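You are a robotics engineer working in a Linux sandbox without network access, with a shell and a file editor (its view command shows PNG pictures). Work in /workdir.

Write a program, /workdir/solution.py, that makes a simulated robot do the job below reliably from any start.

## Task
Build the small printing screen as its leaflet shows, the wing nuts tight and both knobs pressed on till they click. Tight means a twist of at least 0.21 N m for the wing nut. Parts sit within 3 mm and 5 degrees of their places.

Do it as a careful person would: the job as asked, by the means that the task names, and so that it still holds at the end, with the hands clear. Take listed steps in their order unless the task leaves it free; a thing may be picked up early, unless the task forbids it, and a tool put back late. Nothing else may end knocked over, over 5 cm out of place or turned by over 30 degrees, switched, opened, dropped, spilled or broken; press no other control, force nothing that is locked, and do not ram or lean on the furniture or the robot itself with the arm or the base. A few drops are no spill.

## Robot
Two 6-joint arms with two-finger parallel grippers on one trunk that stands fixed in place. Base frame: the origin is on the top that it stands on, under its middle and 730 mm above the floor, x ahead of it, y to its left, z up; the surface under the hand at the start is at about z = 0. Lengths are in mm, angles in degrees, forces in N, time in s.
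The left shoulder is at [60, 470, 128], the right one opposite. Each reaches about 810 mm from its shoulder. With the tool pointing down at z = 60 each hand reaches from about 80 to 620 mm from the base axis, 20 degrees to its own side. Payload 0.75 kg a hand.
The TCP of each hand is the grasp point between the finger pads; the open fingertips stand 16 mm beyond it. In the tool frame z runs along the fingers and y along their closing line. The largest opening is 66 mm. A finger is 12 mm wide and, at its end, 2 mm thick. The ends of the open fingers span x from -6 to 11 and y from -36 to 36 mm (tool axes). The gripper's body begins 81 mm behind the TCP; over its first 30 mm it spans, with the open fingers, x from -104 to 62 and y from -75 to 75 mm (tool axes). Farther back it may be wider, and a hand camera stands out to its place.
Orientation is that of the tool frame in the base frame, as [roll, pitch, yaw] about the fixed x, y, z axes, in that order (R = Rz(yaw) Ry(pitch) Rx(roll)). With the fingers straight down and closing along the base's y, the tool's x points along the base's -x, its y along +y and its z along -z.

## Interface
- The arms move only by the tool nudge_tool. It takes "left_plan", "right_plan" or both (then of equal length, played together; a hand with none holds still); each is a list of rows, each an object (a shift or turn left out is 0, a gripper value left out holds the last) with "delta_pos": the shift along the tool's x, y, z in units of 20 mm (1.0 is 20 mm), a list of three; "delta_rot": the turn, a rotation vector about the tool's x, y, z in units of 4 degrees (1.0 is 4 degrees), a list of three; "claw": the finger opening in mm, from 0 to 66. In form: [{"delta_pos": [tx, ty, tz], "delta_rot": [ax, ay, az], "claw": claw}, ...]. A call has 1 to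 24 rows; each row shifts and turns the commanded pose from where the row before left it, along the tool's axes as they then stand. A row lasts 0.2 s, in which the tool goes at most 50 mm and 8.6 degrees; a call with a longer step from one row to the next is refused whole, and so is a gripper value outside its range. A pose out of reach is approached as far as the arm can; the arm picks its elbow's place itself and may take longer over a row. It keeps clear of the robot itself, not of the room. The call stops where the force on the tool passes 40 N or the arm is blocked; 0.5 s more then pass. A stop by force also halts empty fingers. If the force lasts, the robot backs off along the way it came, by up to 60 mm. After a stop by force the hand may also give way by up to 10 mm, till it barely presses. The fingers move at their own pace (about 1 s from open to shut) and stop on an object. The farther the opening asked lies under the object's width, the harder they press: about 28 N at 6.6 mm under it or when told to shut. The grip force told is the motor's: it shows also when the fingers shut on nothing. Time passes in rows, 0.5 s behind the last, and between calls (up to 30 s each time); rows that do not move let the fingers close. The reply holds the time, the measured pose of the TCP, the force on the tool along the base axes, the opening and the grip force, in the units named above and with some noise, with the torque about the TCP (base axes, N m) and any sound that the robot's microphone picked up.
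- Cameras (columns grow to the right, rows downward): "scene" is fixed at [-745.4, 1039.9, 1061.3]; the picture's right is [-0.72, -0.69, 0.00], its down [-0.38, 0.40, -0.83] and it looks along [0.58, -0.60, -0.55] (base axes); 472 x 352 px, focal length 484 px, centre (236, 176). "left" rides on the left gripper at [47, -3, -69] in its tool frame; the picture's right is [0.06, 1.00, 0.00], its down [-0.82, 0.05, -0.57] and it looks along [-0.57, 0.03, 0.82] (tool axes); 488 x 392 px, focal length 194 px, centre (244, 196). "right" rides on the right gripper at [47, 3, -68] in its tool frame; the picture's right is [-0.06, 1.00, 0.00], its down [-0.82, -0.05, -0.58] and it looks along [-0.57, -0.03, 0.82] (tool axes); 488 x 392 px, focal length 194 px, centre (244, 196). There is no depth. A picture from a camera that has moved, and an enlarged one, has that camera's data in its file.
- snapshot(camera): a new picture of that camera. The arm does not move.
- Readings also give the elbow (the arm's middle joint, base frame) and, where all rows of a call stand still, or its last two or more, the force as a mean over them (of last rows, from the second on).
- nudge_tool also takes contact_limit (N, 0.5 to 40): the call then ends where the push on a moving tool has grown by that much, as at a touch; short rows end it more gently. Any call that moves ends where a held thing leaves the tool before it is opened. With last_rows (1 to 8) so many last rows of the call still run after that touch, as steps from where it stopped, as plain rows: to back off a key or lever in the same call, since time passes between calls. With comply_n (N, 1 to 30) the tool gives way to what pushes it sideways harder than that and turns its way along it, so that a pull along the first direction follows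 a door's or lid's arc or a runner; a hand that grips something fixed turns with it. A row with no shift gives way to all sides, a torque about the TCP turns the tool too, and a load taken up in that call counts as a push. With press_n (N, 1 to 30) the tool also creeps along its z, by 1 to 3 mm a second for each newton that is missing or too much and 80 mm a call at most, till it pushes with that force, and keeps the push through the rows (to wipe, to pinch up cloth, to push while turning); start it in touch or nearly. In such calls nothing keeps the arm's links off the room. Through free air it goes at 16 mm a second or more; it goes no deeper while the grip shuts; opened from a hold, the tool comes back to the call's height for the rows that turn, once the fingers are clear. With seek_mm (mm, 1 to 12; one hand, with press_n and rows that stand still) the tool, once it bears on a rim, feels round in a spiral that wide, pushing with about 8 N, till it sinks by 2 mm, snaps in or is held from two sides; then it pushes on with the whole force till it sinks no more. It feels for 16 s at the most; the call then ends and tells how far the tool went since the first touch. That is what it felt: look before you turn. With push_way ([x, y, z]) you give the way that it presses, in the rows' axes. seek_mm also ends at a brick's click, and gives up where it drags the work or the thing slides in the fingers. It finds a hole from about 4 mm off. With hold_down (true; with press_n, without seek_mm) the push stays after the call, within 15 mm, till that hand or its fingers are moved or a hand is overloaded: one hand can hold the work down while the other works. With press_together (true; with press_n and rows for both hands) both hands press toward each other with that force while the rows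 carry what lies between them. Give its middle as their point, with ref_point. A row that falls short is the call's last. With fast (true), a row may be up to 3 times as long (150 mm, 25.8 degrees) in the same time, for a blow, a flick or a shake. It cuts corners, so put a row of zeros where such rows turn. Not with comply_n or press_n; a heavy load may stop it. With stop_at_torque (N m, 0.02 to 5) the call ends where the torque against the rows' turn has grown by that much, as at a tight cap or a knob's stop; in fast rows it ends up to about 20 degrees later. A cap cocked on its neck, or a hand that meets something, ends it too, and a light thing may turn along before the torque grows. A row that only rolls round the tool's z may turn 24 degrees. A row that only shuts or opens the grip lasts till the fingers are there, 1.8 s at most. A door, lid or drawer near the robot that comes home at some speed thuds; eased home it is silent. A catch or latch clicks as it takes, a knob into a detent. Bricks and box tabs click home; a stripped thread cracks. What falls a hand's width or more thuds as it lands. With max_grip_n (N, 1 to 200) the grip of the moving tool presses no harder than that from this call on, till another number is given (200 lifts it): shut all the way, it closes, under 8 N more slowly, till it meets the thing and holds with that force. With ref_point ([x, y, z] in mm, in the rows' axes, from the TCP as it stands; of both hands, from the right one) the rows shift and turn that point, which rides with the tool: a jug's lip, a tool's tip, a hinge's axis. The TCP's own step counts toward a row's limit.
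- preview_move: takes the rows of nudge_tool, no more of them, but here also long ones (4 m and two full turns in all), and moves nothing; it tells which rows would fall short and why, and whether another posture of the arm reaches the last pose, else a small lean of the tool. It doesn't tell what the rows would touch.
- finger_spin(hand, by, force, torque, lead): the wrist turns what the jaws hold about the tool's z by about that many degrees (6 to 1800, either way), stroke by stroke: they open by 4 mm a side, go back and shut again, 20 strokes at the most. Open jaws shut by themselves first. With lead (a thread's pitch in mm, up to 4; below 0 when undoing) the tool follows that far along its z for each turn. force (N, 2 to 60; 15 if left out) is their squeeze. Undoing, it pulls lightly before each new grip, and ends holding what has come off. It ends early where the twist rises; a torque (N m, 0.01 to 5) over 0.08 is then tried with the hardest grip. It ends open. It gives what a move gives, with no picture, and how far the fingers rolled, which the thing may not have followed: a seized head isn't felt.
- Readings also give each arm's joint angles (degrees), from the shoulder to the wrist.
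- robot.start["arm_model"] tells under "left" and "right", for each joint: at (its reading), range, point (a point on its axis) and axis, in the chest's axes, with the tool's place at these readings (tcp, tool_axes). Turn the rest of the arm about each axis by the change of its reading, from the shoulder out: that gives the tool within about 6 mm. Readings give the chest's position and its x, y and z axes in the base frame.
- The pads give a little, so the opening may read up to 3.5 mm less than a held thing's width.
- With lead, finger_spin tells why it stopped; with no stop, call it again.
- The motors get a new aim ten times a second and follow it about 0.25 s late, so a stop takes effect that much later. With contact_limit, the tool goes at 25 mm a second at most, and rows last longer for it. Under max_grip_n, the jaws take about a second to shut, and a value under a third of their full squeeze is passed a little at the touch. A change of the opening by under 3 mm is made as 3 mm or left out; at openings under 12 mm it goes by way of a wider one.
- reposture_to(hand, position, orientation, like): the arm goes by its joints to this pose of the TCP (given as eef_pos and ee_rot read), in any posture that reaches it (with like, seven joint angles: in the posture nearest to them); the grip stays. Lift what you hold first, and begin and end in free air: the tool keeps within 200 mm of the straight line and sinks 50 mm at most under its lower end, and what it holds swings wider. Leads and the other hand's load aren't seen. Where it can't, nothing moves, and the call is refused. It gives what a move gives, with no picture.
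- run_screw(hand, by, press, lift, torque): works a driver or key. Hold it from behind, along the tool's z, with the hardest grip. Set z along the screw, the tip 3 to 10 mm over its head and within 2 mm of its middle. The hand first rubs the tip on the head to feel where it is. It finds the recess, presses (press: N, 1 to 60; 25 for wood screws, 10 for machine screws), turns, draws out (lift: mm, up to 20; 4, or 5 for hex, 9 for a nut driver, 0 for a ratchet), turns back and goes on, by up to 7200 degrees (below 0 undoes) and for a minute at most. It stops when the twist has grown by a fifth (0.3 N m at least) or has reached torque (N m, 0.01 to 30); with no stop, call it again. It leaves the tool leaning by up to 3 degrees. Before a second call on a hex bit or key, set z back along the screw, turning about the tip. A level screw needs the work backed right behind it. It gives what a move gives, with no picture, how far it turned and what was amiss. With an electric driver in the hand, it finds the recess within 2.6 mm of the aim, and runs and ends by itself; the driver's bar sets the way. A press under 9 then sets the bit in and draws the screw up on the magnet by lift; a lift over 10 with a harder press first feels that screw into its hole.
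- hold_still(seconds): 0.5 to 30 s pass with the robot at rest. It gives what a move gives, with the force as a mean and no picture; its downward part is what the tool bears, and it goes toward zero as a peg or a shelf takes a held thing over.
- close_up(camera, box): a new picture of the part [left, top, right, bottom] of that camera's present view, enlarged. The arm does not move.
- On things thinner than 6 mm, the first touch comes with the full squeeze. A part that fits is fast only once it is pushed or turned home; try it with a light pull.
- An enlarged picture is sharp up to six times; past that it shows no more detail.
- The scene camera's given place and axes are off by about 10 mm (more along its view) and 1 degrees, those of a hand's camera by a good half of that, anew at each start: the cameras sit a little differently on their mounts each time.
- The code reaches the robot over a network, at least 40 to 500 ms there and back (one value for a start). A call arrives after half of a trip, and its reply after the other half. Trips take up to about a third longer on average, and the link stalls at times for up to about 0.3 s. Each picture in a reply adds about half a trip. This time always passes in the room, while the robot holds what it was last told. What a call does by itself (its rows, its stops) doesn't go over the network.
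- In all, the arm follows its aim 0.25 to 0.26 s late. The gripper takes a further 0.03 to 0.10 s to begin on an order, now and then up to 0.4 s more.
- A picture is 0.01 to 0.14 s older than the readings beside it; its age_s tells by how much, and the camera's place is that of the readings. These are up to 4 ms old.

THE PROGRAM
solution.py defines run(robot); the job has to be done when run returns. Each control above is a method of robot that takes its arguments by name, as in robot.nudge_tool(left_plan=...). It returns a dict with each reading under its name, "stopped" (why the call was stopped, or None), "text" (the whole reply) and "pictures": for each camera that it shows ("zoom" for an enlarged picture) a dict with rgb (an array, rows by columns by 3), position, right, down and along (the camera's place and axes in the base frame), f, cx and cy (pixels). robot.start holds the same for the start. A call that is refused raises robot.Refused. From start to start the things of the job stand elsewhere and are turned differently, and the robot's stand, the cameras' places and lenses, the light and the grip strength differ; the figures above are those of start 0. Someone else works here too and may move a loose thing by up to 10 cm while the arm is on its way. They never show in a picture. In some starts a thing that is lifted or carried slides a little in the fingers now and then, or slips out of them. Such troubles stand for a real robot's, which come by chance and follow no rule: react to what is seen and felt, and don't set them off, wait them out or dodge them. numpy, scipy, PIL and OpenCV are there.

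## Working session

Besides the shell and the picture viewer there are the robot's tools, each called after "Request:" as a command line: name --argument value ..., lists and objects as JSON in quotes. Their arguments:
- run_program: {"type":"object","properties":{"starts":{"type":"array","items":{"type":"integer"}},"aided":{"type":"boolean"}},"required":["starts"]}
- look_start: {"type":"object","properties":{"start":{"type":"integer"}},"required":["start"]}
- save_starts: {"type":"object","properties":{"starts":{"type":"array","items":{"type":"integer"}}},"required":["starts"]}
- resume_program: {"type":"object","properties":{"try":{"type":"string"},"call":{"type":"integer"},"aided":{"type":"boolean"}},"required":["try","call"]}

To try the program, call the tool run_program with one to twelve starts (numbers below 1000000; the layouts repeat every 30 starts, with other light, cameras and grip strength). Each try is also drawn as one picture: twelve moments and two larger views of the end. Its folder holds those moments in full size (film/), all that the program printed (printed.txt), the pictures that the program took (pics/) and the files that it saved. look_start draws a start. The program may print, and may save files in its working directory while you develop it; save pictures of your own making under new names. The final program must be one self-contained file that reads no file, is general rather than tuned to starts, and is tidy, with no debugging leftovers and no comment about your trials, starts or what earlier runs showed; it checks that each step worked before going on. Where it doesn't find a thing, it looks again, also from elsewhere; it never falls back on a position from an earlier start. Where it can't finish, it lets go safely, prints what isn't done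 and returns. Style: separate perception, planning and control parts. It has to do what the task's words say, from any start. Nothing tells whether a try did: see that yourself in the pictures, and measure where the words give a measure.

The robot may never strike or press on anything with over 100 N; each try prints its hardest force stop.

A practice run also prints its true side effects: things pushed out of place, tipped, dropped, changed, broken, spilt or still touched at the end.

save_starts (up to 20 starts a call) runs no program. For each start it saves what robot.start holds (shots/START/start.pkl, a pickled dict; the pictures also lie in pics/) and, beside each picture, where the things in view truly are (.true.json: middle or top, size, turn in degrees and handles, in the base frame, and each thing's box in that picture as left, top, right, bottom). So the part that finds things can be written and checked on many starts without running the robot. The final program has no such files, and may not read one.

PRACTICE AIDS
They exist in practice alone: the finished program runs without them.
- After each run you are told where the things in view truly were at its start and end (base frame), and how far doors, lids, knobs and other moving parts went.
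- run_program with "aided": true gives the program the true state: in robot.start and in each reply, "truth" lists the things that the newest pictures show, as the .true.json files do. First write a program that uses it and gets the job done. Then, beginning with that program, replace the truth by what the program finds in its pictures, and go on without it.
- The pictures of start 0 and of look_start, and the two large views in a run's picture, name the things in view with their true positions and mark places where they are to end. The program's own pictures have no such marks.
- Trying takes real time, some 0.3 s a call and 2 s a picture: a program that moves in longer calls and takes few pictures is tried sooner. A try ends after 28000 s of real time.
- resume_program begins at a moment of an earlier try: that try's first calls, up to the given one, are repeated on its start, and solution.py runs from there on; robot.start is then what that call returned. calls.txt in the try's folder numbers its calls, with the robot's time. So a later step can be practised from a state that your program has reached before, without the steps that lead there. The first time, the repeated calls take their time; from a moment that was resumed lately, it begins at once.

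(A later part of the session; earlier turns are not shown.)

```bash
cd /workdir; cat src/f_paths.py src/g_grips.py src/g_plan.py
```

```text
# ======================================================================================
# Planning: reach and ways
# ======================================================================================


def eased(count):
    """Shares of a way, one for each row, with shorter steps at both ends."""
    steps = np.r_[0.5, np.ones(count - 1), 0.35, 0.15] if count > 1 else np.array([0.6, 0.3, 0.1])
    return np.cumsum(steps) / steps.sum()


def swing_path(side, q0, q1, step=40.0):
    """Joint angles on a way by the joints, raised where the fingertips would dip under both ends."""
    probe = [forward(side, q) for q in np.linspace(q0, q1, 9)]
    moves = np.abs([pose_error(b, a) for a, b in zip(probe, probe[1:])])
    count = 8 * max(np.linalg.norm(moves[:, :3], axis=1).max() / step, np.linalg.norm(moves[:, 3:], axis=1).max() / 7.3)
    path = []
    for t in eased(int(count) + 1):
        q = q0 + t * (q1 - q0)
        T = forward(side, q)
        dip = probe[0][2, 3] + t * (probe[-1][2, 3] - probe[0][2, 3]) - T[2, 3]
        q[1] -= np.degrees(max(dip, 0) / max(radius_of(side, T[:3, 3]), 150))
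        path.append(q)
    return path


class Room:
    """What hands and arms must keep off: the table, the robot's trunk, the leaflet and the side wall."""

    HAND = np.array([(x, y, z) for x in (-104, 62) for y in (-75, 75) for z in (-81, -112)]
                    + [(95, y, z) for y in (-25, 25) for z in (-80, -125)], float)

    def __init__(self):
        self.wall = -575.0
        self.leaflet = (-220.0, 280.0, 550.0)

    def take_limits(self, fixed):
        """Reads the wall's and the leaflet's places from the map of fixed things."""
        x, y = GRID[:, 0, 0], GRID[0, :, 1]
        walled = (fixed[(x > 250) & (x < 550)].mean(0) > 0.5) & (y < -500)
        self.wall = y[walled].max() + 4 if walled.any() else y[0]
        labels = cv2.connectedComponents(opened(fixed, 20).astype(np.uint8))[1]
        ahead = labels[x > 560][:, np.abs(y) < 300]
        if ahead.any():
            X = GRID[labels == np.bincount(ahead[ahead > 0]).argmax()]
            foot = X[X[:, 0] < X[:, 0].min() + 70]
            self.leaflet = (foot[:, 1].min(), foot[:, 1].max(), X[:, 0].min())

    def on_table(self, p):
        """Whether a point lies on the part of the table that the arms work on."""
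        return p[0] > 40 and self.wall + 8 < p[1] < 560 and min(radius_of(side, p) for side in SHOULDER) < 690

    def clearance(self, side, q):
        T, points, _ = chain(side, q)
        hand = apply(T, self.HAND)
        shoulder_back = SHOULDER[side] + rot_z(q[0]) @ rot_y(q[1]) @ (-25, 0, 320)

        def from_trunk(X):
            return np.hypot(X[:, 0] + 94, np.maximum(np.abs(X[:, 1]) - 183, 0)).min() - 94
        X = np.vstack([hand, apply(T, [(0, 0, FINGERTIP)]), points[3] + (40, 0, 0)])
        right, left, front = self.leaflet
        leaflet = np.max([X[:, 1] - left - 10, right - 10 - X[:, 1], front + 0.5 * X[:, 2] - X[:, 0], X[:, 2] - 290], axis=0)
        return min(hand[:, 2].min() - 4, leaflet.min(),
                   from_trunk(np.linspace(points[2], points[3], 12)) - 126,
                   from_trunk(apply(T, [(-60, 0, -173), (18, 0, -119)])) - 90,
                   hand[:, 1].min() - self.wall - 8, points[3, 1] - self.wall - 60,
                   shoulder_back[1] - self.wall - 15)

    def reachable(self, side, tool, margin=7.0):
        q = solve_joints(side, tool)
        return within_limits(q, margin) and self.clearance(side, q) > margin


def from_shoulder(side, azimuth, radius, z, turn=0.0, lean=0.0):
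    """A tool pose by its bearing (toward the other arm) and distance from the shoulder."""
    azimuth *= -1 if side == "left" else 1
    p = SHOULDER[side] * (1, 1, 0) + rot_z(azimuth) @ (radius, 0, z)
    return tool_pose(p, azimuth + turn, lean)


def bearing(side, p):
    return heading(np.asarray(p)[:2] - SHOULDER[side][:2])


def radius_of(side, p):
    return norm(np.asarray(p)[:2] - SHOULDER[side][:2])


def panel_views(room, side, centre, count=9):
    """Tool poses that show the panel from postures as unlike as may be."""
    options = []
    for turn, lean, bank, distance in itertools.product(range(-150, 151, 50), (-35, -15, 0, 20), (-22, 0, 22), (150, 230)):
        outward = bearing(side, centre)
        R = rot_z(outward) @ rot_y(lean) @ rot_x(bank) @ tool_pose((0, 0, 0), turn)[:3, :3]
        T = pose(R, centre - R @ (47 - 0.13 * (distance + 69), 0, distance))
        if T[2, 3] > 115 and room.reachable(side, T, 12) and apply(T, Room.HAND)[:, 2].min() > 150:
            options.append((solve_joints(side, T), T, distance))
    if not options:
        return []
    scale = np.array([10, 20, 25, 30, 25, 90])
    chosen = [min(options, key=lambda o: abs(o[0][5]) + abs(o[0][3]) + abs(o[0][4] - 65) - o[2])]
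    while len(chosen) < min(count, len(options)):
        chosen.append(max(options, key=lambda o: min(norm((o[0] - c[0]) / scale) for c in chosen)))
    tour = [chosen.pop(0)]
    while chosen:
        tour.append(chosen.pop(int(np.argmin([np.abs(c[0] - tour[-1][0]).sum() for c in chosen]))))
    return [T for _, T, _ in tour]
# ======================================================================================
# Planning: how to take a part
# ======================================================================================

CARRY_HEIGHT = 62.0
LEANS = (0, 12, -12, 22, -22, 32, -32, 40)
PAD_OUTLINE = np.array([(-15.6, 0, -24.7), (-1.2, 0, 15.3), (8.6, 0, 15.6), (16.2, 0, -24.4)])
HAND_SKIN = np.array([(x, y, z) for x in np.linspace(-104, 62, 8) for y in np.linspace(-75, 75, 7) for z in (-81, -112)]
                     + [(x, y, z) for x, z in ((65, -70), (88, -78)) for y in (-22, 0, 22)], float)


@functools.lru_cache(maxsize=64)
def finger_skin(opening):
    """Points on the fingers' inner and outer edges, the tips' first."""
    points = []
    for back in (0, 6, 12, 18, 26, 36, 50):
        for x in (-1.2 - 0.36 * back, PAD_MIDDLE, 8.6 + 0.19 * back):
            points += [(x, way * (opening / 2 + y), FINGERTIP - back) for way in (1, -1) for y in (0, 1.6 + 0.47 * back)]
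    return np.array(points)


def fingertips(opening):
    return finger_skin(opening)[:12]


def pinch(point, yaw, lean, low):
    """The tool's pose with its lowest corner at height `low` and the point midway across the pads."""
    outline = apply(tool_pose((0, 0, 0), 0, lean), PAD_OUTLINE)
    k = outline[:, 2].argmin()
    height = outline[k, 2] + max(point[2] - low, 2.0)
    across = [np.interp(height, edge[:, 2], edge[:, 0]) for edge in (outline[k:], outline[k::-1])]
    return tool_pose((point[0], point[1], low) - rot_z(yaw) @ (np.mean(across), 0, outline[k, 2]), yaw, lean)


def turned_about(point, R):
    return pose(R, point - R @ point)


class Grip:
    """A way to take a part: the part's pose in the tool's frame, its width there, and the opening before.

    A grip that is `only_to_shift` is not good enough for mounting; with `touch` the tips go down to the floor.
    """

    def __init__(self, held, width, cost, only_to_shift=False, touch=False):
        self.held, self.width, self.opening, self.cost = held, width, width + 12, cost
        self.only_to_shift, self.touch = only_to_shift, touch

    def tool_for(self, T):
        return T @ inverse(self.held)


def bar_grips(T, floor):
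    width, grips = 28 if abs(T[2, 2]) > 0.7 else 20, []
    for flip, offset in itertools.product((0, 180), (0, 20, -20, 40, -40, 60, -60)):
        point = apply(T, (offset, 0, 10))
        low = max(point[2] - 6.5, floor + 3.5)
        for lean in LEANS:
            tool = pinch(point, yaw_of(T) + flip, lean, low)
            grips.append(Grip(inverse(tool) @ T, width, 0.4 * abs(lean) + 0.008 * offset ** 2, abs(offset) > 40))
        for bank in (-24, -14, 14, 24):
            tool = turned_about(point, rot_of(bank * T[:3, 0])) @ pinch(point, yaw_of(T) + flip, 0, low)
            tool = shift(z=low - 2 - apply(tool, fingertips(width + 15))[:, 2].min()) @ tool
            grips.append(Grip(inverse(tool) @ T, width + 3, 40 + abs(bank) + 0.008 * offset ** 2, True))
    return grips


def nut_grips(T, floor):
    """By the tips of its wings; upright, also with the nut on the wrist's axis, so that it can be turned."""
    tips, upright, grips = apply(T, WING_TIPS), tilt_of(T) < 20, []
    point = np.r_[tips.mean(0)[:2], tips[:, 2].min()]
    low = max(point[2] - (9.5 if upright else 6), floor - 0.5)
    for flip, lean in itertools.product((90, -90), LEANS):
        spins = upright and lean == 0
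        tool = pinch(point, yaw_of(T) + flip, lean, low) @ shift(x=2.5 * spins)
        grips.append(Grip(inverse(tool) @ T, 33, 0.3 * abs(lean), not spins, low < floor))
    return grips


def round_grips(T, point, low, width, yaws, touch=False):
    return [Grip(inverse(pinch(point, yaw, lean, low)) @ T, width, 0.4 * abs(lean), touch=touch)
            for yaw, lean in itertools.product(yaws, LEANS)]


def grips_of(part, floor, rest=None):
    """All the ways to take a part as it rests now; a washer on a rail is taken across the rail."""
    kind, T, all_round = part.kind, part.pose, range(0, 360, 30)
    if kind in BARS:
        return bar_grips(T, floor)
    if kind is NUT:
        return nut_grips(T, floor)
    if kind is KNOB:
        head = apply(T, (0, 0, 23))
        yaws = all_round if abs(T[2, 2]) > 0.8 else heading(T[:3, 2]) + np.array([0, 180])
        return round_grips(T, head, max(head[2] - 9, floor + 2), 28, yaws)
    if floor == RAIL_TOP and T[2, 3] > RAIL_TOP - 4:
        return round_grips(T, part.middle, T[2, 3] - 2.5, 22, yaw_of(rest) + np.array([0, 180]))
    return round_grips(T, part.middle, T[2, 3] - 0.5, 22, all_round, True)


def strain(room, side, tool, rise=CARRY_HEIGHT):
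    """How awkward it is to come down to a pose from `rise` above it; infinite where that can't be done."""
    q = solve_joints(side, tool)
    if not (within_limits(q, 4) and room.clearance(side, q) > 4 and room.reachable(side, shift(z=rise) @ tool, 4)):
        return np.inf
    return 0.2 * max(60 - q[2], 0) + 0.03 * abs(q[5]) + 0.03 * abs(q[3]) + 0.3 * max(30 - q[4], 0)


def crowding(scene, tool, opening, blocks):
    """A cost for fingers or hand that come near other things; infinite where they would touch."""
    hand = apply(tool, HAND_SKIN)
    gap = min(gap_to_blocks(apply(tool, finger_skin(opening)), blocks), gap_to_blocks(hand[hand[:, 2] < 70], blocks) - 3)
    over_clutter = scene.clutter[cells_of(hand[hand[:, 2] < 165])].any()
    return np.inf if gap < 1 else 2.0 * max(7 - gap, 0) + 25 * over_clutter


def viewing_pose(room, side, p, height):
    """The cost and the tool's pose for the easiest look down on a point with the hand's camera."""
    options = []
    for turn, lean in itertools.product((0, 45, -45, 90, -90, 135, -135, 180), (0, 15, -15, 30, 42)):
        tool = tool_pose(p, bearing(side, p) + turn, lean)
        tool = tool @ shift(-12, 0, (height - p[2]) / tool[2, 2])
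        options.append((strain(room, side, tool, 15) + 0.3 * abs(lean) + 0.02 * abs(turn), tool))
    return min(options, key=lambda option: option[0])
# ======================================================================================
# Planning: which arm brings which part where
# ======================================================================================

SPOTS = np.array(list(itertools.product(range(170, 540, 20), range(-470, 480, 20))), float)
STATIONS = list(itertools.product(range(290, 380, 10), range(-80, 81, 20), range(0, 360, 10)))
UP = np.array([0.0, 0.0, 1.0])


def other(side):
    return "left" if side == "right" else "right"


def turns_of(kind):
    """The turns about the upright axis that leave a part as good as it was."""
    return [pose(rot_z(yaw)) for yaw in range(0, 360, 180 if kind in BARS else 30)]


def with_up(up):
    """An orientation in which this direction of a part points upward."""
    axis = np.cross(up, UP)
    return rot_of(np.degrees(np.arccos(np.clip(up[2], -1, 1))) * (unit(axis) if norm(axis) > 1e-6 else np.eye(3)[0]))


def settled_poses(part, turn_over):
    """(cost, pose when let go, pose at rest) for setting a part down as it lay, or a quarter turn nearer upright."""
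    kind, now = part.kind, part.pose[2, :3]
    if part.upright or not turn_over:
        T = kind.resting(with_up(UP if part.upright else now))
        return [(0.0, T, T)]
    poses = []
    for target in [UP] if now[2] > -0.7 else [np.array([0.0, way, 0.0]) for way in (1, -1)]:
        toward = unit(np.cross(target, now))
        for tilt in np.linspace(0, kind.topple if target is UP else 35, 4):
            poses.append((0.7 * tilt, kind.resting(with_up(rot_of(tilt * toward) @ target)), kind.resting(with_up(target))))
    return poses


class Transfer:
    """One arm takes a part with a grip and lets it go at a goal: a seat, or a spot where it comes to rest."""

    def __init__(self, side, part, grip, cost, goal, seat=None, at_rest=None):
        self.side, self.part, self.grip, self.cost = side, part, grip, cost
        self.goal, self.seat, self.at_rest = goal, seat, at_rest


def cheapest(options):
    return min((option for option in options if option), key=lambda option: option.cost, default=None)


class Planner:
    def __init__(self, scene, room):
        self.scene, self.room = scene, room
        self.failed_poses, self.spin_cache = [], {}

    def effort(self, side, tool, opening, blocks):
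        """The cost of bringing the open fingers to a pose."""
        cost = strain(self.room, side, tool)
        return cost if cost == np.inf else cost + crowding(self.scene, tool, opening, blocks)

    def usable_grips(self, side, part, ignoring=None):
        """The grips that this arm can take, with their costs, the cheapest first."""
        scene, usable = self.scene, []
        blocks = scene.blocks([part, ignoring])
        floor = min(scene.floor_under(part.middle, [part, ignoring]), part.kind.model.lowest(part.pose) + 4)
        blocks = [block for block in blocks if block[3] > floor + 1]
        for grip in grips_of(part, floor, scene.rest):
            tool = grip.tool_for(part.pose)
            failures = sum(norm(pose_error(tool, failed)) < 9 for failed in self.failed_poses)
            usable.append((grip.cost + 15 * failures + self.effort(side, tool, grip.opening, blocks), grip))
        return sorted((pair for pair in usable if pair[0] < np.inf), key=lambda pair: pair[0])

    def can_spin(self, side, p):
        """Whether this arm can turn its upright hand all round over a point."""
        key = (side, round(p[0] / 4), round(p[1] / 4))
        if key not in self.spin_cache:
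            self.spin_cache[key] = all(
                self.room.reachable(side, tool_pose((4 * key[1], 4 * key[2], z), bearing(side, p) + turn), 4)
                for z in (43, 90) for turn in (0, -75, 75, -150, 150))
        return self.spin_cache[key]

    def seat_effort(self, side, kind, grip, goal, blocks):
        tool = grip.tool_for(goal)
        if grip.only_to_shift or kind is NUT and not self.can_spin(side, goal[:3, 3]):
            return np.inf
        q = solve_joints(side, tool)
        room_to_turn = 0.2 * abs(q[5] + 125) if kind is NUT and q is not None else 0
        return self.effort(side, shift(z=4) @ tool, grip.opening, blocks) + room_to_turn

    def to_seat(self, side, part, grips):
        """The cheapest way for this arm to bring a part straight to an open seat, or None."""
        scene, kind, best = self.scene, part.kind, None
        blocks = [block for block in scene.blocks([part]) if block[3] > kind.seats[0][2, 3] + 1]
        for (grip_cost, grip), seat, turn in itertools.product(grips, scene.open_seats(kind), turns_of(kind)):
            if best and grip_cost >= best.cost:
                break
            goal = scene.seat_pose(kind, seat) @ turn
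            cost = grip_cost + self.seat_effort(side, kind, grip, goal, blocks)
            if cost < (best.cost if best else np.inf):
                best = Transfer(side, part, grip, cost, goal, seat)
        return best

    def mounting_grips(self, side, kind, panel, seats):
        """The grips of an upright part with which this arm can reach one of these seats, the cheapest first."""
        grips, known = [], {}
        for grip in grips_of(Part(kind, np.eye(4)), 0.0):
            key = round(grip.held[0, 2], 2)
            if kind not in (WASHER, KNOB) or key not in known:
                known[key] = min((self.seat_effort(side, kind, grip, panel @ kind.seats[seat] @ turn, [])
                                  for seat in seats for turn in turns_of(kind)), default=np.inf)
            grips.append((grip.cost + known[key], grip))
        return sorted((pair for pair in grips if pair[0] < np.inf), key=lambda pair: pair[0])

    def free_places(self, part, spots, reserved):
        """For each spot with room for the part: its place on the floor there, and the yaws that fit."""
        scene = self.scene
        taken = np.zeros(GRID.shape[:2], bool) if reserved is None else reserved.copy()
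        for foot, half_x, half_y, _ in scene.blocks([part]):
            taken |= cells_under(foot, half_x, half_y)
        space = np.minimum(scene.elbow_room, distances(taken))
        on_panel = cells_under(*panel_block(scene.panel)[:3])
        inside, outside = distances(~on_panel), distances(on_panel)
        half = part.kind.size[0] / 2 - 12 if part.kind in BARS else 0.0
        for spot in spots:
            floor = PANEL_TOP * on_panel[cells_of(spot)]
            yaws = []
            for yaw in range(0, 360, 15 if part.kind in BARS else 30):
                axis = spot + np.linspace(-half, half, 13)[:, None] * rot_z(yaw)[:2, 0]
                level = inside[cells_of(axis[4:9])].min() > 20 if floor else outside[cells_of(axis)].min() > 24
                if level and space[cells_of(axis)].min() > (24 if part.kind in BARS else 36):
                    yaws.append(yaw)
            if yaws:
                yield spot, floor, yaws

    def to_spot(self, side, part, grips, spots, turn_over=False, onward=None, reserved=None, enough=6):
        """The cheapest way to set a part down at one of the first few spots that will do, or None.

        `onward` tells the cost of going on from a pose at rest.
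        """
        blocks, poses = self.scene.blocks([part]), settled_poses(part, turn_over)
        grips, best = distinct(grips, part), None
        for spot, floor, yaws in itertools.islice(self.free_places(part, spots, reserved), 80 if grips else 0):
            before = best
            for yaw, (pose_cost, let_go, at_rest) in itertools.product(yaws, poses):
                place = flat_pose(*spot, yaw, floor)
                for grip_cost, grip in grips:
                    limit = (best.cost if best else np.inf) - pose_cost - grip_cost
                    if limit <= 0:
                        break
                    cost = self.effort(side, grip.tool_for(place @ let_go), grip.opening, blocks)
                    if cost < limit:
                        cost += onward(place @ at_rest) if onward else 0
                        if cost < limit:
                            best = Transfer(side, part, grip, pose_cost + grip_cost + cost, place @ let_go, None, place @ at_rest)
                        break
            enough -= bool(before or best)
            if enough <= 0:
                break
        return best

    def handy_spots(self, side, part, near=0.15):
        """Spots well within this arm's reach, the easiest and nearest first."""
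        sweet = from_shoulder(side, 32, 370, 0)[:2, 3]
        cost = np.linalg.norm(SPOTS - sweet, axis=1) + near * np.linalg.norm(SPOTS - part.middle[:2], axis=1)
        return SPOTS[np.argsort(cost)]

    def shared_spots(self, giver):
        """Spots that both arms may reach, the easiest first; the one who takes over needs the straighter hand."""
        radii = [np.linalg.norm(SPOTS - SHOULDER[side][:2], axis=1) for side in (giver, other(giver))]
        cost = np.maximum(radii[0] - 20, radii[1]) + 2 * np.maximum(250 - SPOTS[:, 0], 0)
        return SPOTS[np.argsort(cost)][np.sort(cost) < 680]

    def onward_to_seat(self, side, part):
        """A function that tells what it costs this arm to mount a part like this one from a pose."""
        scene, kind = self.scene, part.kind
        grips, blocks = self.mounting_grips(side, kind, scene.panel, scene.open_seats(kind)), scene.blocks([part])

        def onward(T):
            costs = (cost + self.effort(side, grip.tool_for(T), grip.opening, blocks) for cost, grip in grips)
            return min(itertools.islice((cost for cost in costs if cost < np.inf), 4), default=np.inf)
        return onward if grips else None

    def turning_over(self, side, part, grips):
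        """The way to stand a part up, else to lay it where it can be stood up."""
        def onward(T):
            laid = Part(part.kind, T)
            self.scene.parts.remove(part)
            way = self.to_spot(side, laid, self.usable_grips(side, laid), [laid.middle[:2]], True)
            self.scene.parts.append(part)
            return 60 + way.cost if way else np.inf
        spots = self.handy_spots(side, part)
        return (self.to_spot(side, part, grips, spots, True)
                or self.to_spot(side, part, grips, spots, False, onward, enough=1))

    def next_transfer(self, kind):
        """The next move that brings a loose part of this kind nearer to an open seat, or None."""
        options = [(side, part, self.usable_grips(side, part))
                   for part in self.scene.loose(kind) if part.seen_closely for side in SHOULDER]
        options = sorted((option for option in options if option[2]), key=lambda option: option[2][0][0])
        upright = [option for option in options if option[1].upright]
        best = cheapest(self.to_seat(*option) for option in upright)
        for same_arm, (side, part, grips) in itertools.product((True, False), upright):
            onward = None if best else self.onward_to_seat(side if same_arm else other(side), part)
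            if onward:
                spots = self.handy_spots(side, part) if same_arm else self.shared_spots(side)
                best = self.to_spot(side, part, grips, spots, False, onward)
        for side, part, grips in options:
            if not best and not part.upright:
                best = self.turning_over(side, part, grips)
        for side, part, grips in upright:
            if not best and (grips[0][0] > 25 or grips[0][1].only_to_shift):
                best = self.to_spot(side, part, grips, self.handy_spots(side, part))
        return best

    def clearing(self, part, reserved):
        """The way to put a part down outside the reserved cells, or None."""
        ways = []
        for side in SHOULDER:
            grips, spots = self.usable_grips(side, part), self.handy_spots(side, part)
            ways.append(self.to_spot(side, part, grips, spots, True, reserved=reserved)
                        or self.to_spot(side, part, grips, spots, reserved=reserved))
        return cheapest(ways)

    def in_the_way(self, kind, seat):
        """The loose parts that lie on a seat."""
        blocks = Part(kind, self.scene.seat_pose(kind, seat)).blocks()[:1]
        return [part for part in self.scene.loose() if gap_to_blocks(part.outline(), blocks) < -1]

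    def steadying_pose(self, side, panel, stud_place, blocks=()):
        """Where this arm's shut fingers can press on the frame, well clear of a hand that turns on that stud."""
        points = [(x, y) for x in (-75, -25, 25, 75) for y in (86, -86)] + [(x, y) for x in (116, -116) for y in (43, -43)]
        options = []
        for p, turn, lean in itertools.product(apply(panel, flat(points, FRAME_TOP)), (0, 35, -35), (12, 28)):
            tool = pinch(p, bearing(side, p) + turn, lean, FRAME_TOP)
            body = apply(tool, np.vstack([Room.HAND, (0, 0, -HAND)]))
            apart = np.linalg.norm(body[:, :2] - stud_place[:2], axis=1).min()
            own_side = (body[-1, 1] - stud_place[1]) * np.sign(SHOULDER[side][1])
            if apart > 155 and own_side > 130 and norm(p[:2] - stud_place[:2]) > 150:
                cost = self.effort(side, shift(z=8) @ tool, 0, blocks) + 0.2 * max(230 - apart, 0) + 0.2 * lean
                options.append((cost, tool))
        cost, tool = min(options, key=lambda option: option[0], default=(np.inf, None))
        return tool if cost < np.inf else None

    def turning_arm(self, panel, seat, spare=0.0):
        """The arm that can turn a nut on this seat while the other one holds the frame, or None."""
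        p = (panel @ NUT.seats[seat])[:3, 3]
        for side in sorted(SHOULDER, key=lambda side: radius_of(side, p)):
            if all(self.can_spin(side, p[:2] + spare * step) for step in rectangle(0.7, 0.7)):
                if spare or self.steadying_pose(other(side), panel, p) is not None:
                    return side
        return None

    def workable(self, panel, kinds):
        """Whether all that is left to do for these kinds can be done with the panel at this pose."""
        scene = self.scene
        if NUT in kinds and not all(self.turning_arm(panel, seat) for seat in scene.unfinished_seats(NUT)):
            return False
        return all(any(self.mounting_grips(side, kind, panel, [seat]) for side in SHOULDER)
                   for kind in kinds if kind is not NUT for seat in scene.unfinished_seats(kind))

    def panel_shift(self):
        """The way to pull the panel by a bar to a workable place: the pull, the parts in the way, the cells swept."""
        scene, options = self.scene, []
        outlines = [(part, part.outline()) for part in scene.loose()]
        edge = flat([(x, y) for x in np.linspace(-130, 130, 9) for y in np.linspace(-100, 100, 7)], 0)
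        for x, y, yaw in STATIONS:
            goal = flat_pose(x, y, yaw)
            turn = abs(wrap(yaw - yaw_of(scene.panel)))
            if turn <= 90 and all(self.turning_arm(goal, seat, 14) for seat in scene.unfinished_seats(NUT)):
                way = [blend(scene.panel, goal, t) for t in np.linspace(0.1, 1, 10)]
                if min(scene.elbow_room[cells_of(apply(T, edge))].min() for T in way[2:]) > 6:
                    blocks = [panel_block(T) for T in way]
                    hit = [part for part, outline in outlines if gap_to_blocks(outline, blocks) < 5]
                    cost = 60 * len(hit) + 0.2 * norm(goal[:2, 3] - scene.panel[:2, 3]) + 0.3 * turn + 0.2 * abs(y)
                    options.append((cost, way, hit))
        handles = [(cost, side, bar, grip) for side in SHOULDER for bar in scene.mounted() if bar.kind in BARS
                   for cost, grip in self.usable_grips(side, bar) if not grip.only_to_shift]
        handles.sort(key=lambda handle: handle[0])
        for _, way, hit in sorted(options, key=lambda option: option[0])[:40]:
            moves = [T @ inverse(scene.panel) for T in way]
            pulls = (Transfer(side, bar, grip, cost, way[-1]) for cost, side, bar, grip in handles
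                     if all(strain(self.room, side, move @ grip.tool_for(bar.pose)) < np.inf for move in moves[::-3]))
            pull = next(pulls, None)
            if pull and self.workable(way[-1], LEAFLET_ORDER):
                swept = np.any([cells_under(T, 130, 100) for T in [scene.panel] + way], axis=0)
                return pull, hit, swept
        return None


def distinct(grips, part):
    """The best few grips; of those that differ only by the turn about a round part, the cheapest."""
    if part.kind in (WASHER, KNOB) and part.upright:
        grips = list({round(grip.held[0, 2], 1): (cost, grip) for cost, grip in grips[::-1]}.values())
    return sorted(grips, key=lambda pair: pair[0])[:24]
```

```bash
cd /workdir; cat src/h_arm.py src/i_skills.py src/j_job.py
```

```text
# ======================================================================================
# Control: one arm
# ======================================================================================


COMPLIANCE = np.array([0.126, 0.126, 0.115, 0.7, 0.43, 1.0])


class Blocked(Exception):
    """A move could not be planned, or was stopped on its way."""


def read_pose(reply, side):
    R = Rotation.from_euler("xyz", reply[side + "_ee_rot"], degrees=True).as_matrix()
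    return pose(R, reply[side + "_eef_pos"])


class Arm:
    """Moves a hand to true poses, making up for the joints' offsets and their friction."""

    JOINT_SETS = [np.array(s, bool) for s in itertools.product((0, 1), repeat=6) if any(s)]

    def __init__(self, robot, side, room):
        self.robot, self.side, self.room = robot, side, room
        self.take(robot.start)
        self.calibration = Calibration(side, self.read, camera_pose(robot.start["pictures"][side]))
        self.command = self.read
        self.aim = self.q
        self.sounds, self.table_tint = "", np.zeros(2)
        self.part, self.held = None, None
        first = robot.start["pictures"][side]
        self.lens = (first["f"], np.array([first["cx"], first["cy"]]), np.array(first["rgb"].shape[1::-1], float))

    def take(self, reply):
        side = self.side
        self.reply = {key: value for key, value in reply.items() if key != "pictures"}
        self.read = read_pose(reply, side)
        self.gap, self.squeeze = reply[side + "_finger_gap"], reply[side + "_finger_force"]
        rough = np.array(reply[side + "_joint angles"])[[0, 1, 3, 4, 5, 6]] * JOINT_SIGN[side]
        weight = 1 / np.array([0.08, 0.08, 0.08, 0.04, 0.04, 0.04])
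        J = jacobian(side, rough) * weight[:, None]
        miss = weight * pose_error(self.read, forward(side, rough))
        self.q = rough + np.linalg.solve(J.T @ J + np.eye(6) / 0.04 ** 2, J.T @ miss)

    @property
    def tool(self):
        return self.calibration.tool(self.q)

    def slack(self, q):
        """Middle and half width of the range of commands within which a joint stays at q."""
        load = gravity_load(self.side, q)
        middle = np.array([0, -0.2, 0, 0, 0, 0]) - load * COMPLIANCE
        return middle, np.array([0.17, 0.23 + 0.081 * abs(load[1]), 0.47, 0.2, 0.28, 0.17])

    def joints(self, tool):
        q = self.calibration.joints(tool)
        if not within_limits(q):
            raise Blocked("a pose is out of reach")
        return q

    def rows_to(self, aims):
        """Rows for a list of joint commands, split where a step is too long for one row."""
        rows, command, last = [], self.command, self.aim
        for aim in aims:
            for parts in itertools.count(1):
                poses = [command] + [forward(self.side, q) for q in np.linspace(last, aim, parts + 1)[1:]]
                steps = [inverse(a) @ b for a, b in zip(poses, poses[1:])]
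                turns = [vector_of(step[:3, :3]) for step in steps]
                if max(norm(step[:3, 3]) for step in steps) < 48 and max(map(norm, turns)) < 8.3:
                    break
                if parts > 60:
                    raise Blocked("the command is too far from the joints")
            rows += [({"delta_pos": (step[:3, 3] / 20).tolist(), "delta_rot": (turn / 4).tolist()}, end, q)
                     for step, turn, end, q in zip(steps, turns, poses[1:], np.linspace(last, aim, parts + 1)[1:])]
            command, last = poses[-1], aim
        return rows

    def play(self, rows, **options):
        reply = self.robot.nudge_tool(**{self.side + "_plan": rows}, **options)
        self.take(reply)
        self.sounds += str(reply.get("heard", ""))
        return reply["stopped"] or ("out of reach" in reply["text"] and "the hand fell short of a pose")

    def send(self, aims, rest=0, claw=None, check=False, **options):
        """Plays joint commands; raises Blocked where the robot stops them."""
        rows = self.rows_to(aims)
        rows += [({}, *(rows[-1][1:] if rows else (self.command, self.aim)))] * rest
        if claw is not None:
            rows[0] = (dict(rows[0][0], claw=float(claw)), *rows[0][1:])
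        for k in range(0, len(rows), 24):
            batch = rows[k:k + 24]
            plan = [row for row, _, _ in batch]
            if check and "would fall short" in self.robot.preview_move(**{self.side + "_plan": plan})["text"]:
                raise Blocked("a move would fall short")
            stopped = self.play(plan, **options)
            self.command, self.aim = batch[-1][1:]
            if stopped:
                self.command, self.aim = self.read, self.q
                raise Blocked(stopped)

    def follow(self, path, rest=0, claw=None):
        """Goes through joint readings; each command leads its joint by the friction."""
        aims, last, lead = [], self.q, np.zeros(6)
        for q in path:
            middle, half = self.slack(q)
            lead = np.where(np.abs(q - last) > 0.02, np.sign(q - last), lead)
            last = np.where(np.abs(q - last) > 0.02, q, last)
            aims.append(q + middle + 0.85 * lead * half)
        self.send(aims, rest, claw, check=norm(path[-1] - self.q) > 8)

    def sync(self):
        """Makes the robot's command known, by a short move up in free air."""
        goal = shift(z=15) @ self.read
        turn = Rotation.from_matrix(goal[:3, :3]).as_euler("xyz", degrees=True)
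        self.take(self.robot.reposture_to(hand=self.side, position=goal[:3, 3].tolist(), orientation=turn.tolist(),
                                          like=list(self.reply[self.side + "_joint angles"])))
        self.command, self.aim = goal, solve_joints(self.side, goal)

    def line(self, goal, step=10.0, rest=0, claw=None):
        """A straight move that slows down toward its end."""
        start = self.tool
        miss = pose_error(goal, start)
        count = int(np.ceil(max(norm(miss[:3]) / step, norm(miss[3:]) / 5, 1)))
        self.follow([self.joints(blend(start, goal, t)) for t in eased(count)], rest, claw)

    def swing(self, goal, step=40.0, rest=0, claw=None):
        """A move round the shoulder, for long ways at a safe height."""
        path = swing_path(self.side, self.q, self.joints(goal), step)
        ends = min(self.room.clearance(self.side, q) for q in (self.q, path[-1]))
        if min(self.room.clearance(self.side, q) for q in path) < min(ends, 0) - 5:
            raise Blocked("no clear way to a pose")
        self.follow(path, rest, claw)

    def lift_to(self, z, step=15.0):
        tool = self.tool
        if tool[2, 3] < z - 3:
            self.line(shift(z=z - tool[2, 3]) @ tool, step)

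    def settle(self, goal, across=0.5, height=1.0, tilt=1.2, yaw=1.0, tries=6):
        """Nudges the fewest and finest joints till the tool is within these limits of the goal."""
        limits = np.array([across, across, height, tilt, tilt, yaw])
        extra, joints = np.zeros((2, 6)), np.arange(6)
        for attempt in range(tries + 1):
            miss = pose_error(goal, self.tool) / limits
            worst = max(norm(miss[:2]), abs(miss[2]), norm(miss[3:5]), abs(miss[5]))
            if worst < 1 or attempt == tries:
                return worst
            J = jacobian(self.side, self.q) / limits[:, None]
            turn = min((self.joint_step(J, miss, chosen) for chosen in self.JOINT_SETS), key=lambda s: s[0])[1]
            way, start = np.sign(turn), self.q
            middle, half = self.slack(start)
            edge = start + middle + way * (half + extra[(way > 0) * 1, joints])
            count = int(np.clip(np.ceil(np.abs(turn).max() / 0.3), 1, 6))
            self.send([edge + 0.9 * turn * t for t in np.arange(1, count + 1) / count], rest=1)
            gone = (self.q - start) * way
            short = np.abs(turn) - gone
            extra[(way > 0) * 1, joints] += np.abs(way) * np.where(
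                gone < 0.03, np.clip(0.7 * short, 0.05, 0.2), np.clip(0.5 * short, -0.15, 0.15))

    @staticmethod
    def joint_step(J, miss, chosen):
        """The turn of the chosen joints that best removes a miss, and the miss to be expected after it."""
        turn = np.zeros(6)
        turn[chosen] = np.linalg.solve(J[:, chosen].T @ J[:, chosen] + 0.05 * np.eye(chosen.sum()),
                                       J[:, chosen].T @ miss)
        scatter = np.minimum(0.1, 0.04 + 0.4 * np.abs(turn)) * chosen * np.linalg.norm(J, axis=0)
        return np.sum((J @ turn - miss) ** 2) + np.sum(scatter ** 2), turn

    def dip(self, depth, force=0.0, rows=3):
        """Lowers the tool by the shoulder alone, which keeps it on its line, then presses with this force."""
        goal = self.q.copy()
        goal[1] += depth / -jacobian(self.side, self.q)[2, 1]
        middle, half = self.slack(goal)
        start, end = self.aim, goal + middle + (0, half[1], 0, 0, 0, 0) + self.give(goal, force)
        self.send([start + (end - start) * t for t in np.arange(1, rows + 1) / rows], rest=1)

    def give(self, q, force):
        """How far the commands must lead the joints for the tool to press down with this force."""
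        return -COMPLIANCE * np.degrees(jacobian(self.side, q)[2]) * force / 1000

    def roll(self, angle, step=23.0, **options):
        """Turns the tool about its own axis; tells whether it was stopped on the way."""
        count = int(np.ceil(abs(angle) / step))
        stopped = self.play([{"delta_rot": [0, 0, angle / count / 4]}] * count, **options)
        self.aim = self.aim + (0, 0, 0, 0, 0, angle)
        self.command = self.command @ pose(rot_z(angle))
        return stopped

    def set_grip(self, opening, force=200.0):
        stopped = self.play([{"claw": float(opening)}, {}], max_grip_n=force)
        if stopped:
            self.command, self.aim = self.read, self.q
        return self.gap

    def picture_of(self, data, blockers=()):
        q = self.calibration.joints_of_picture(data)
        tool = self.calibration.tool(q)
        picture = Picture(data, tool @ self.calibration.mount(), finger_blockers(tool, self.gap) + list(blockers))
        picture.q, picture.tool, picture.table_tint = q, tool, self.table_tint
        return picture

    def look(self):
        return self.picture_of(self.robot.snapshot(camera=self.side)["pictures"][self.side])

    def enlarged(self, points, camera):
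        """The data of a close-up that holds these points, as seen from this camera pose."""
        focus, centre, size = self.lens
        Y = apply(inverse(camera), points)
        uv = np.clip(focus * Y[:, :2] / np.maximum(Y[:, 2:], 1) + centre, 0, size)
        half = size / 2 * np.clip(((uv.max(0) - uv.min(0) + 6) / size).max(), 1 / 6, 1)
        middle = np.clip((uv.max(0) + uv.min(0)) / 2, half, size - half)
        box = np.r_[middle - half, middle + half].tolist()
        return self.robot.close_up(camera=self.side, box=box)["pictures"]["zoom"]

    def look_closely(self, points):
        return self.picture_of(self.enlarged(points, self.tool @ self.calibration.mount()))
# ======================================================================================
# Control: taking, carrying and placing parts
# ======================================================================================

CARRY_HEIGHT = 62.0
PIN_HEIGHT = {LONG_BAR: STUD_TOP - PANEL_TOP, SHORT_BAR: STUD_TOP - PANEL_TOP - 10, WASHER: STUD_TOP - FRAME_TOP,
              NUT: STUD_TOP - FRAME_TOP - WASHER_HEIGHT, KNOB: PEG_HEIGHT}


class Missed(Exception):
    """A step did not turn out as planned; the part must be looked for and tried again."""


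class Hand:
    """The skills of one arm."""

    def __init__(self, arm, scene):
        self.arm, self.scene, self.side, self.room = arm, scene, arm.side, arm.room
        self.part, self.held, self.width = None, None, 0.0

    def lowest_points(self):
        points = finger_skin(self.arm.gap)[:12]
        return points if self.part is None else np.vstack([points, apply(self.held, self.part.kind.corners)])

    def raised(self, tool, height=CARRY_HEIGHT):
        """The pose over this one at which fingers and load are at least this high."""
        return shift(z=max(0, height - apply(tool, self.lowest_points())[:, 2].min())) @ tool

    def travel(self, goal, claw=None):
        """Goes up, over everything, and down to the goal."""
        arm = self.arm
        miss = pose_error(goal, arm.tool)
        if norm(miss[:2]) > 15 or norm(miss[3:]) > 8:
            if self.raised(arm.tool)[2, 3] > arm.tool[2, 3] + 4:
                arm.line(self.raised(arm.tool))
            arm.swing(self.raised(goal), 30.0, claw=claw)
        if norm(pose_error(goal, arm.tool)) > 2.5 or claw is not None and abs(arm.gap - claw) > 2:
            arm.line(goal, claw=claw)

    def around(self, T, kind, margin=9.0):
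        return apply(T, kind.middle + (kind.corners - kind.middle) * (1 + 2 * margin / kind.size))

    def check_pose(self, part):
        """Fits a part's pose anew from where the hand is; tells whether it was there."""
        kind = part.kind
        picture = self.arm.look() if kind in BARS else self.arm.look_closely(self.around(part.pose, kind))
        others = self.scene.blockers([part])
        search = (7, 5, 3, 2, 1.2) if kind in BARS else (6, 4, 2.5, 1.5, 0.8, 0.4)
        starts = [part.pose @ shift(x=x) for x in ((0, -7, 7) if kind in BARS else (0,))]
        fit = best_fit([picture], kind.model, starts, (1, 1, 6, 6, 6, 2), search, others)
        keep('check', picture, (kind.model, fit.pose))
        note('check', kind.name, fit.quality, fit.count, pose_error(fit.pose, part.pose))
        if fit.quality > 0.5:
            part.pose, part.seen_closely = fit.pose, True
        return fit.quality > 0.5

    def inspect(self, part):
        """Finds out what a roughly known small part is and how it lies; tells whether one was there."""
        p = part.middle
        floor = self.scene.floor_under(p, [part])
        self.travel(viewing_pose(self.room, self.side, p, floor + 80), 66)
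        picture = self.arm.look_closely(p + WASHER.corners * (2.6, 2.6, 8) - (0, 0, 10))
        found = small_part_at(picture, p, floor, [part.kind], self.scene.blockers([part]))
        keep('inspect', picture, *([(found.kind.model, found.pose)] if found else []))
        if found:
            note('inspect', found.kind.name, found.middle, found.middle - p, tilt_of(found.pose))
            part.kind, part.pose, part.seen_closely = found.kind, found.pose, True
        return bool(found)

    def take(self, part, grip):
        """Takes a part, after a last look at it from just above."""
        arm = self.arm
        self.travel(shift(z=45) @ grip.tool_for(part.pose), grip.opening)
        before = part.pose
        if not self.check_pose(part):
            raise Missed("the part is not where it was")
        tool = shift(*(part.middle - apply(before, part.kind.middle))) @ grip.tool_for(before)
        if part.kind in BARS or part.kind is NUT:
            turn = pose(rot_z(pose_error(part.pose, before)[5]))
            tool = shift(*part.middle) @ turn @ shift(*-part.middle) @ tool
        arm.line(shift(z=6) @ tool, 12)
        arm.settle(shift(z=6) @ tool, 1.0, 3.0, 2.0, 2.0, 2)
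        arm.line(tool, 4)
        note('at grip', pose_error(tool, arm.tool))
        arm.set_grip(0)
        note('gripped', arm.gap, arm.squeeze, pose_error(tool, arm.tool))
        self.part, self.held, self.width = part, inverse(arm.tool) @ part.pose, arm.gap
        self.held[1, 3] -= apply(self.held, part.kind.middle)[1]
        if not -5 < arm.gap - grip.width < 2.5:
            raise Missed("the fingers did not close on the part")
        arm.line(self.raised(arm.tool))
        self.check_hold()

    def check_hold(self):
        if abs(self.arm.gap - self.width) > 2.5:
            raise Missed("the part slipped out")

    def measure_hold(self, pictures):
        """Fits where the part sits between the fingers."""
        kind = self.part.kind
        pictures = [picture.relative_to(picture.tool) for picture in pictures]
        fit = fit_model(pictures, kind.model, self.held, (2, 6, 3, 4, 1, 4), (5, 3, 2, 1.2, 0.7, 0.4))
        keep('hold', pictures[-1], (kind.model, fit.pose))
        note('hold', fit.quality, fit.count, pose_error(fit.pose, self.held))
        self.held = fit.pose
        return fit.quality

    def measure_panel(self, pictures, spread=5.0):
        """Fits the panel's pose as this arm sees it from here."""
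        scene = self.scene
        blockers = scene.blockers([self.part])
        if self.part:
            blockers.append((self.part.kind.model, self.arm.tool @ self.held, 0.7))
        fit = fit_model(pictures, PANEL, scene.panel, (0.5, 0.5, 3, spread, spread, 2), (5, 3, 2, 1.2, 0.7, 0.4), None, blockers)
        keep('panel', pictures[0], (PANEL, fit.pose))
        note('panel', fit.quality, fit.count, pose_error(fit.pose, scene.panel))
        if fit.quality > 0.5:
            scene.move_panel(fit.pose)
        return fit.quality

    def aim(self, seat):
        """Looks at the held part and its seat together; `seat` is its goal in the panel's frame."""
        kind, arm = self.part.kind, self.arm
        self.travel(shift(z=PIN_HEIGHT[kind] + 32) @ self.scene.panel @ seat @ inverse(self.held))
        self.check_hold()
        now, goal = arm.tool @ self.held, self.scene.panel @ seat
        if kind in BARS:
            end = (kind.size[0] / 2 - 14) * -np.sign(self.held[0, 0])
            points = [apply(T @ shift(x=end), WASHER.corners * (1.5, 1.5, 10)) for T in (now, goal)]
        else:
            points = [self.around(now, kind, 5), apply(goal, WASHER.corners * (1.2, 1.2, 5))]
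        pictures = [arm.look(), arm.look_closely(np.vstack(points))]
        self.measure_hold(pictures)
        self.measure_panel(pictures)

    def height_over(self, seat):
        """How far the held part is above its seat."""
        return pose_error(self.arm.tool @ self.held, self.scene.panel @ seat)[2]

    def line_up(self, seat, clear=3.5):
        """Brings the held part to just above the pins, so that a dip will set it on them."""
        arm = self.arm
        touching = shift(z=PIN_HEIGHT[self.part.kind]) @ self.scene.panel @ seat @ inverse(self.held)
        q = arm.joints(touching)
        q[1] += clear / jacobian(self.side, q)[2, 1]
        ready = arm.calibration.tool(q)
        arm.line(ready, 8)
        fine = 0.2 if self.part.kind in BARS else 3.0
        worst = arm.settle(ready, 0.45, 1.2, 0.8 if self.part.kind in BARS else 1.5, fine, 8)
        note('lined up', worst, pose_error(ready, arm.tool))

    def let_go(self, spare=6.0):
        arm = self.arm
        self.part.pose = arm.tool @ self.held
        arm.set_grip(min(self.width + 2 + 2 * spare, 66))
        self.part = None
        arm.line(self.raised(arm.tool))
# ======================================================================================
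# The job
# ======================================================================================

SURVEY_VIEWS = ((8, 290, 0, -14), (8, 390, 0, 0), (8, 480, 0, 12), (33, 480, 0, 12), (60, 480, 0, 12), (66, 390, 0, 0),
                (37, 390, 0, 0), (37, 290, 0, -14), (66, 290, 0, -14), (55, 330, 140, 0), (25, 330, 150, 0))


class Job:
    def __init__(self, robot):
        self.robot, self.room, self.scene = robot, Room(), Scene()
        self.arms = {side: Arm(robot, side, self.room) for side in SHOULDER}

    def park(self, arm):
        arm.lift_to(130)
        arm.swing(from_shoulder(arm.side, 14, 320, 230))

    def stencil_in_first_pictures(self):
        """Roughly where the panel lies, from the picture that shows most of its stencil."""
        patches = []
        for data in self.robot.start["pictures"].values():
            picture = Picture(data, camera_pose(data))
            mask = stencil_mask(picture)
            if mask.sum() > 100:
                middle, length, width, _ = footprint(picture, mask, PANEL_TOP)
                patches += [(length * width, middle)] * bool(length < 260)
        return np.r_[max(patches, key=lambda patch: patch[0])[1], 0]

    def learn_camera_mount(self, arm):
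        for opening in (36, 28, 44):
            arm.set_grip(opening)
            around_fingers = np.array([(x, y, z) for x, z in ((26, 16), (-22, 5)) for y in (-42, 42)])
            if arm.calibration.fit_mount(arm.enlarged(around_fingers, arm.calibration.given_mount), arm.gap) > 0.75:
                break
        arm.set_grip(66)

    def get_ready(self):
        """Learns both arms' errors by looking at the panel from many postures."""
        centre, sightings = self.stencil_in_first_pictures(), []
        for arm in self.arms.values():
            arm.sync()
            self.park(arm)
        for arm in self.arms.values():
            for k, view in enumerate(panel_views(self.room, arm.side, centre)):
                try:
                    arm.swing(view, rest=1)
                except Blocked:
                    arm.sync()
                    continue
                if k == 0:
                    self.learn_camera_mount(arm)
                picture = arm.look()
                fit = find_panel(picture, (4, 4, 4, 30, 30, 20), self.scene.panel)
                if fit:
                    sightings.append(Sighting(arm.calibration, picture.q, picture.camera, fit))
                    self.scene.panel, _ = calibrate([a.calibration for a in self.arms.values()], sightings)
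            self.park(arm)

    def survey(self):
        pictures = []
        for arm in self.arms.values():
            taken = []
            for azimuth, radius, turn, lean in SURVEY_VIEWS:
                try:
                    arm.swing(from_shoulder(arm.side, azimuth, radius, 220, turn * JOINT_SIGN[arm.side][0], lean), rest=1)
                except Blocked:
                    continue
                taken.append(arm.look())
            arm.table_tint = table_tint(taken)
            for picture in taken:
                picture.table_tint = arm.table_tint
            pictures += taken
            self.park(arm)
        survey_table(self.scene, self.room, pictures)
```

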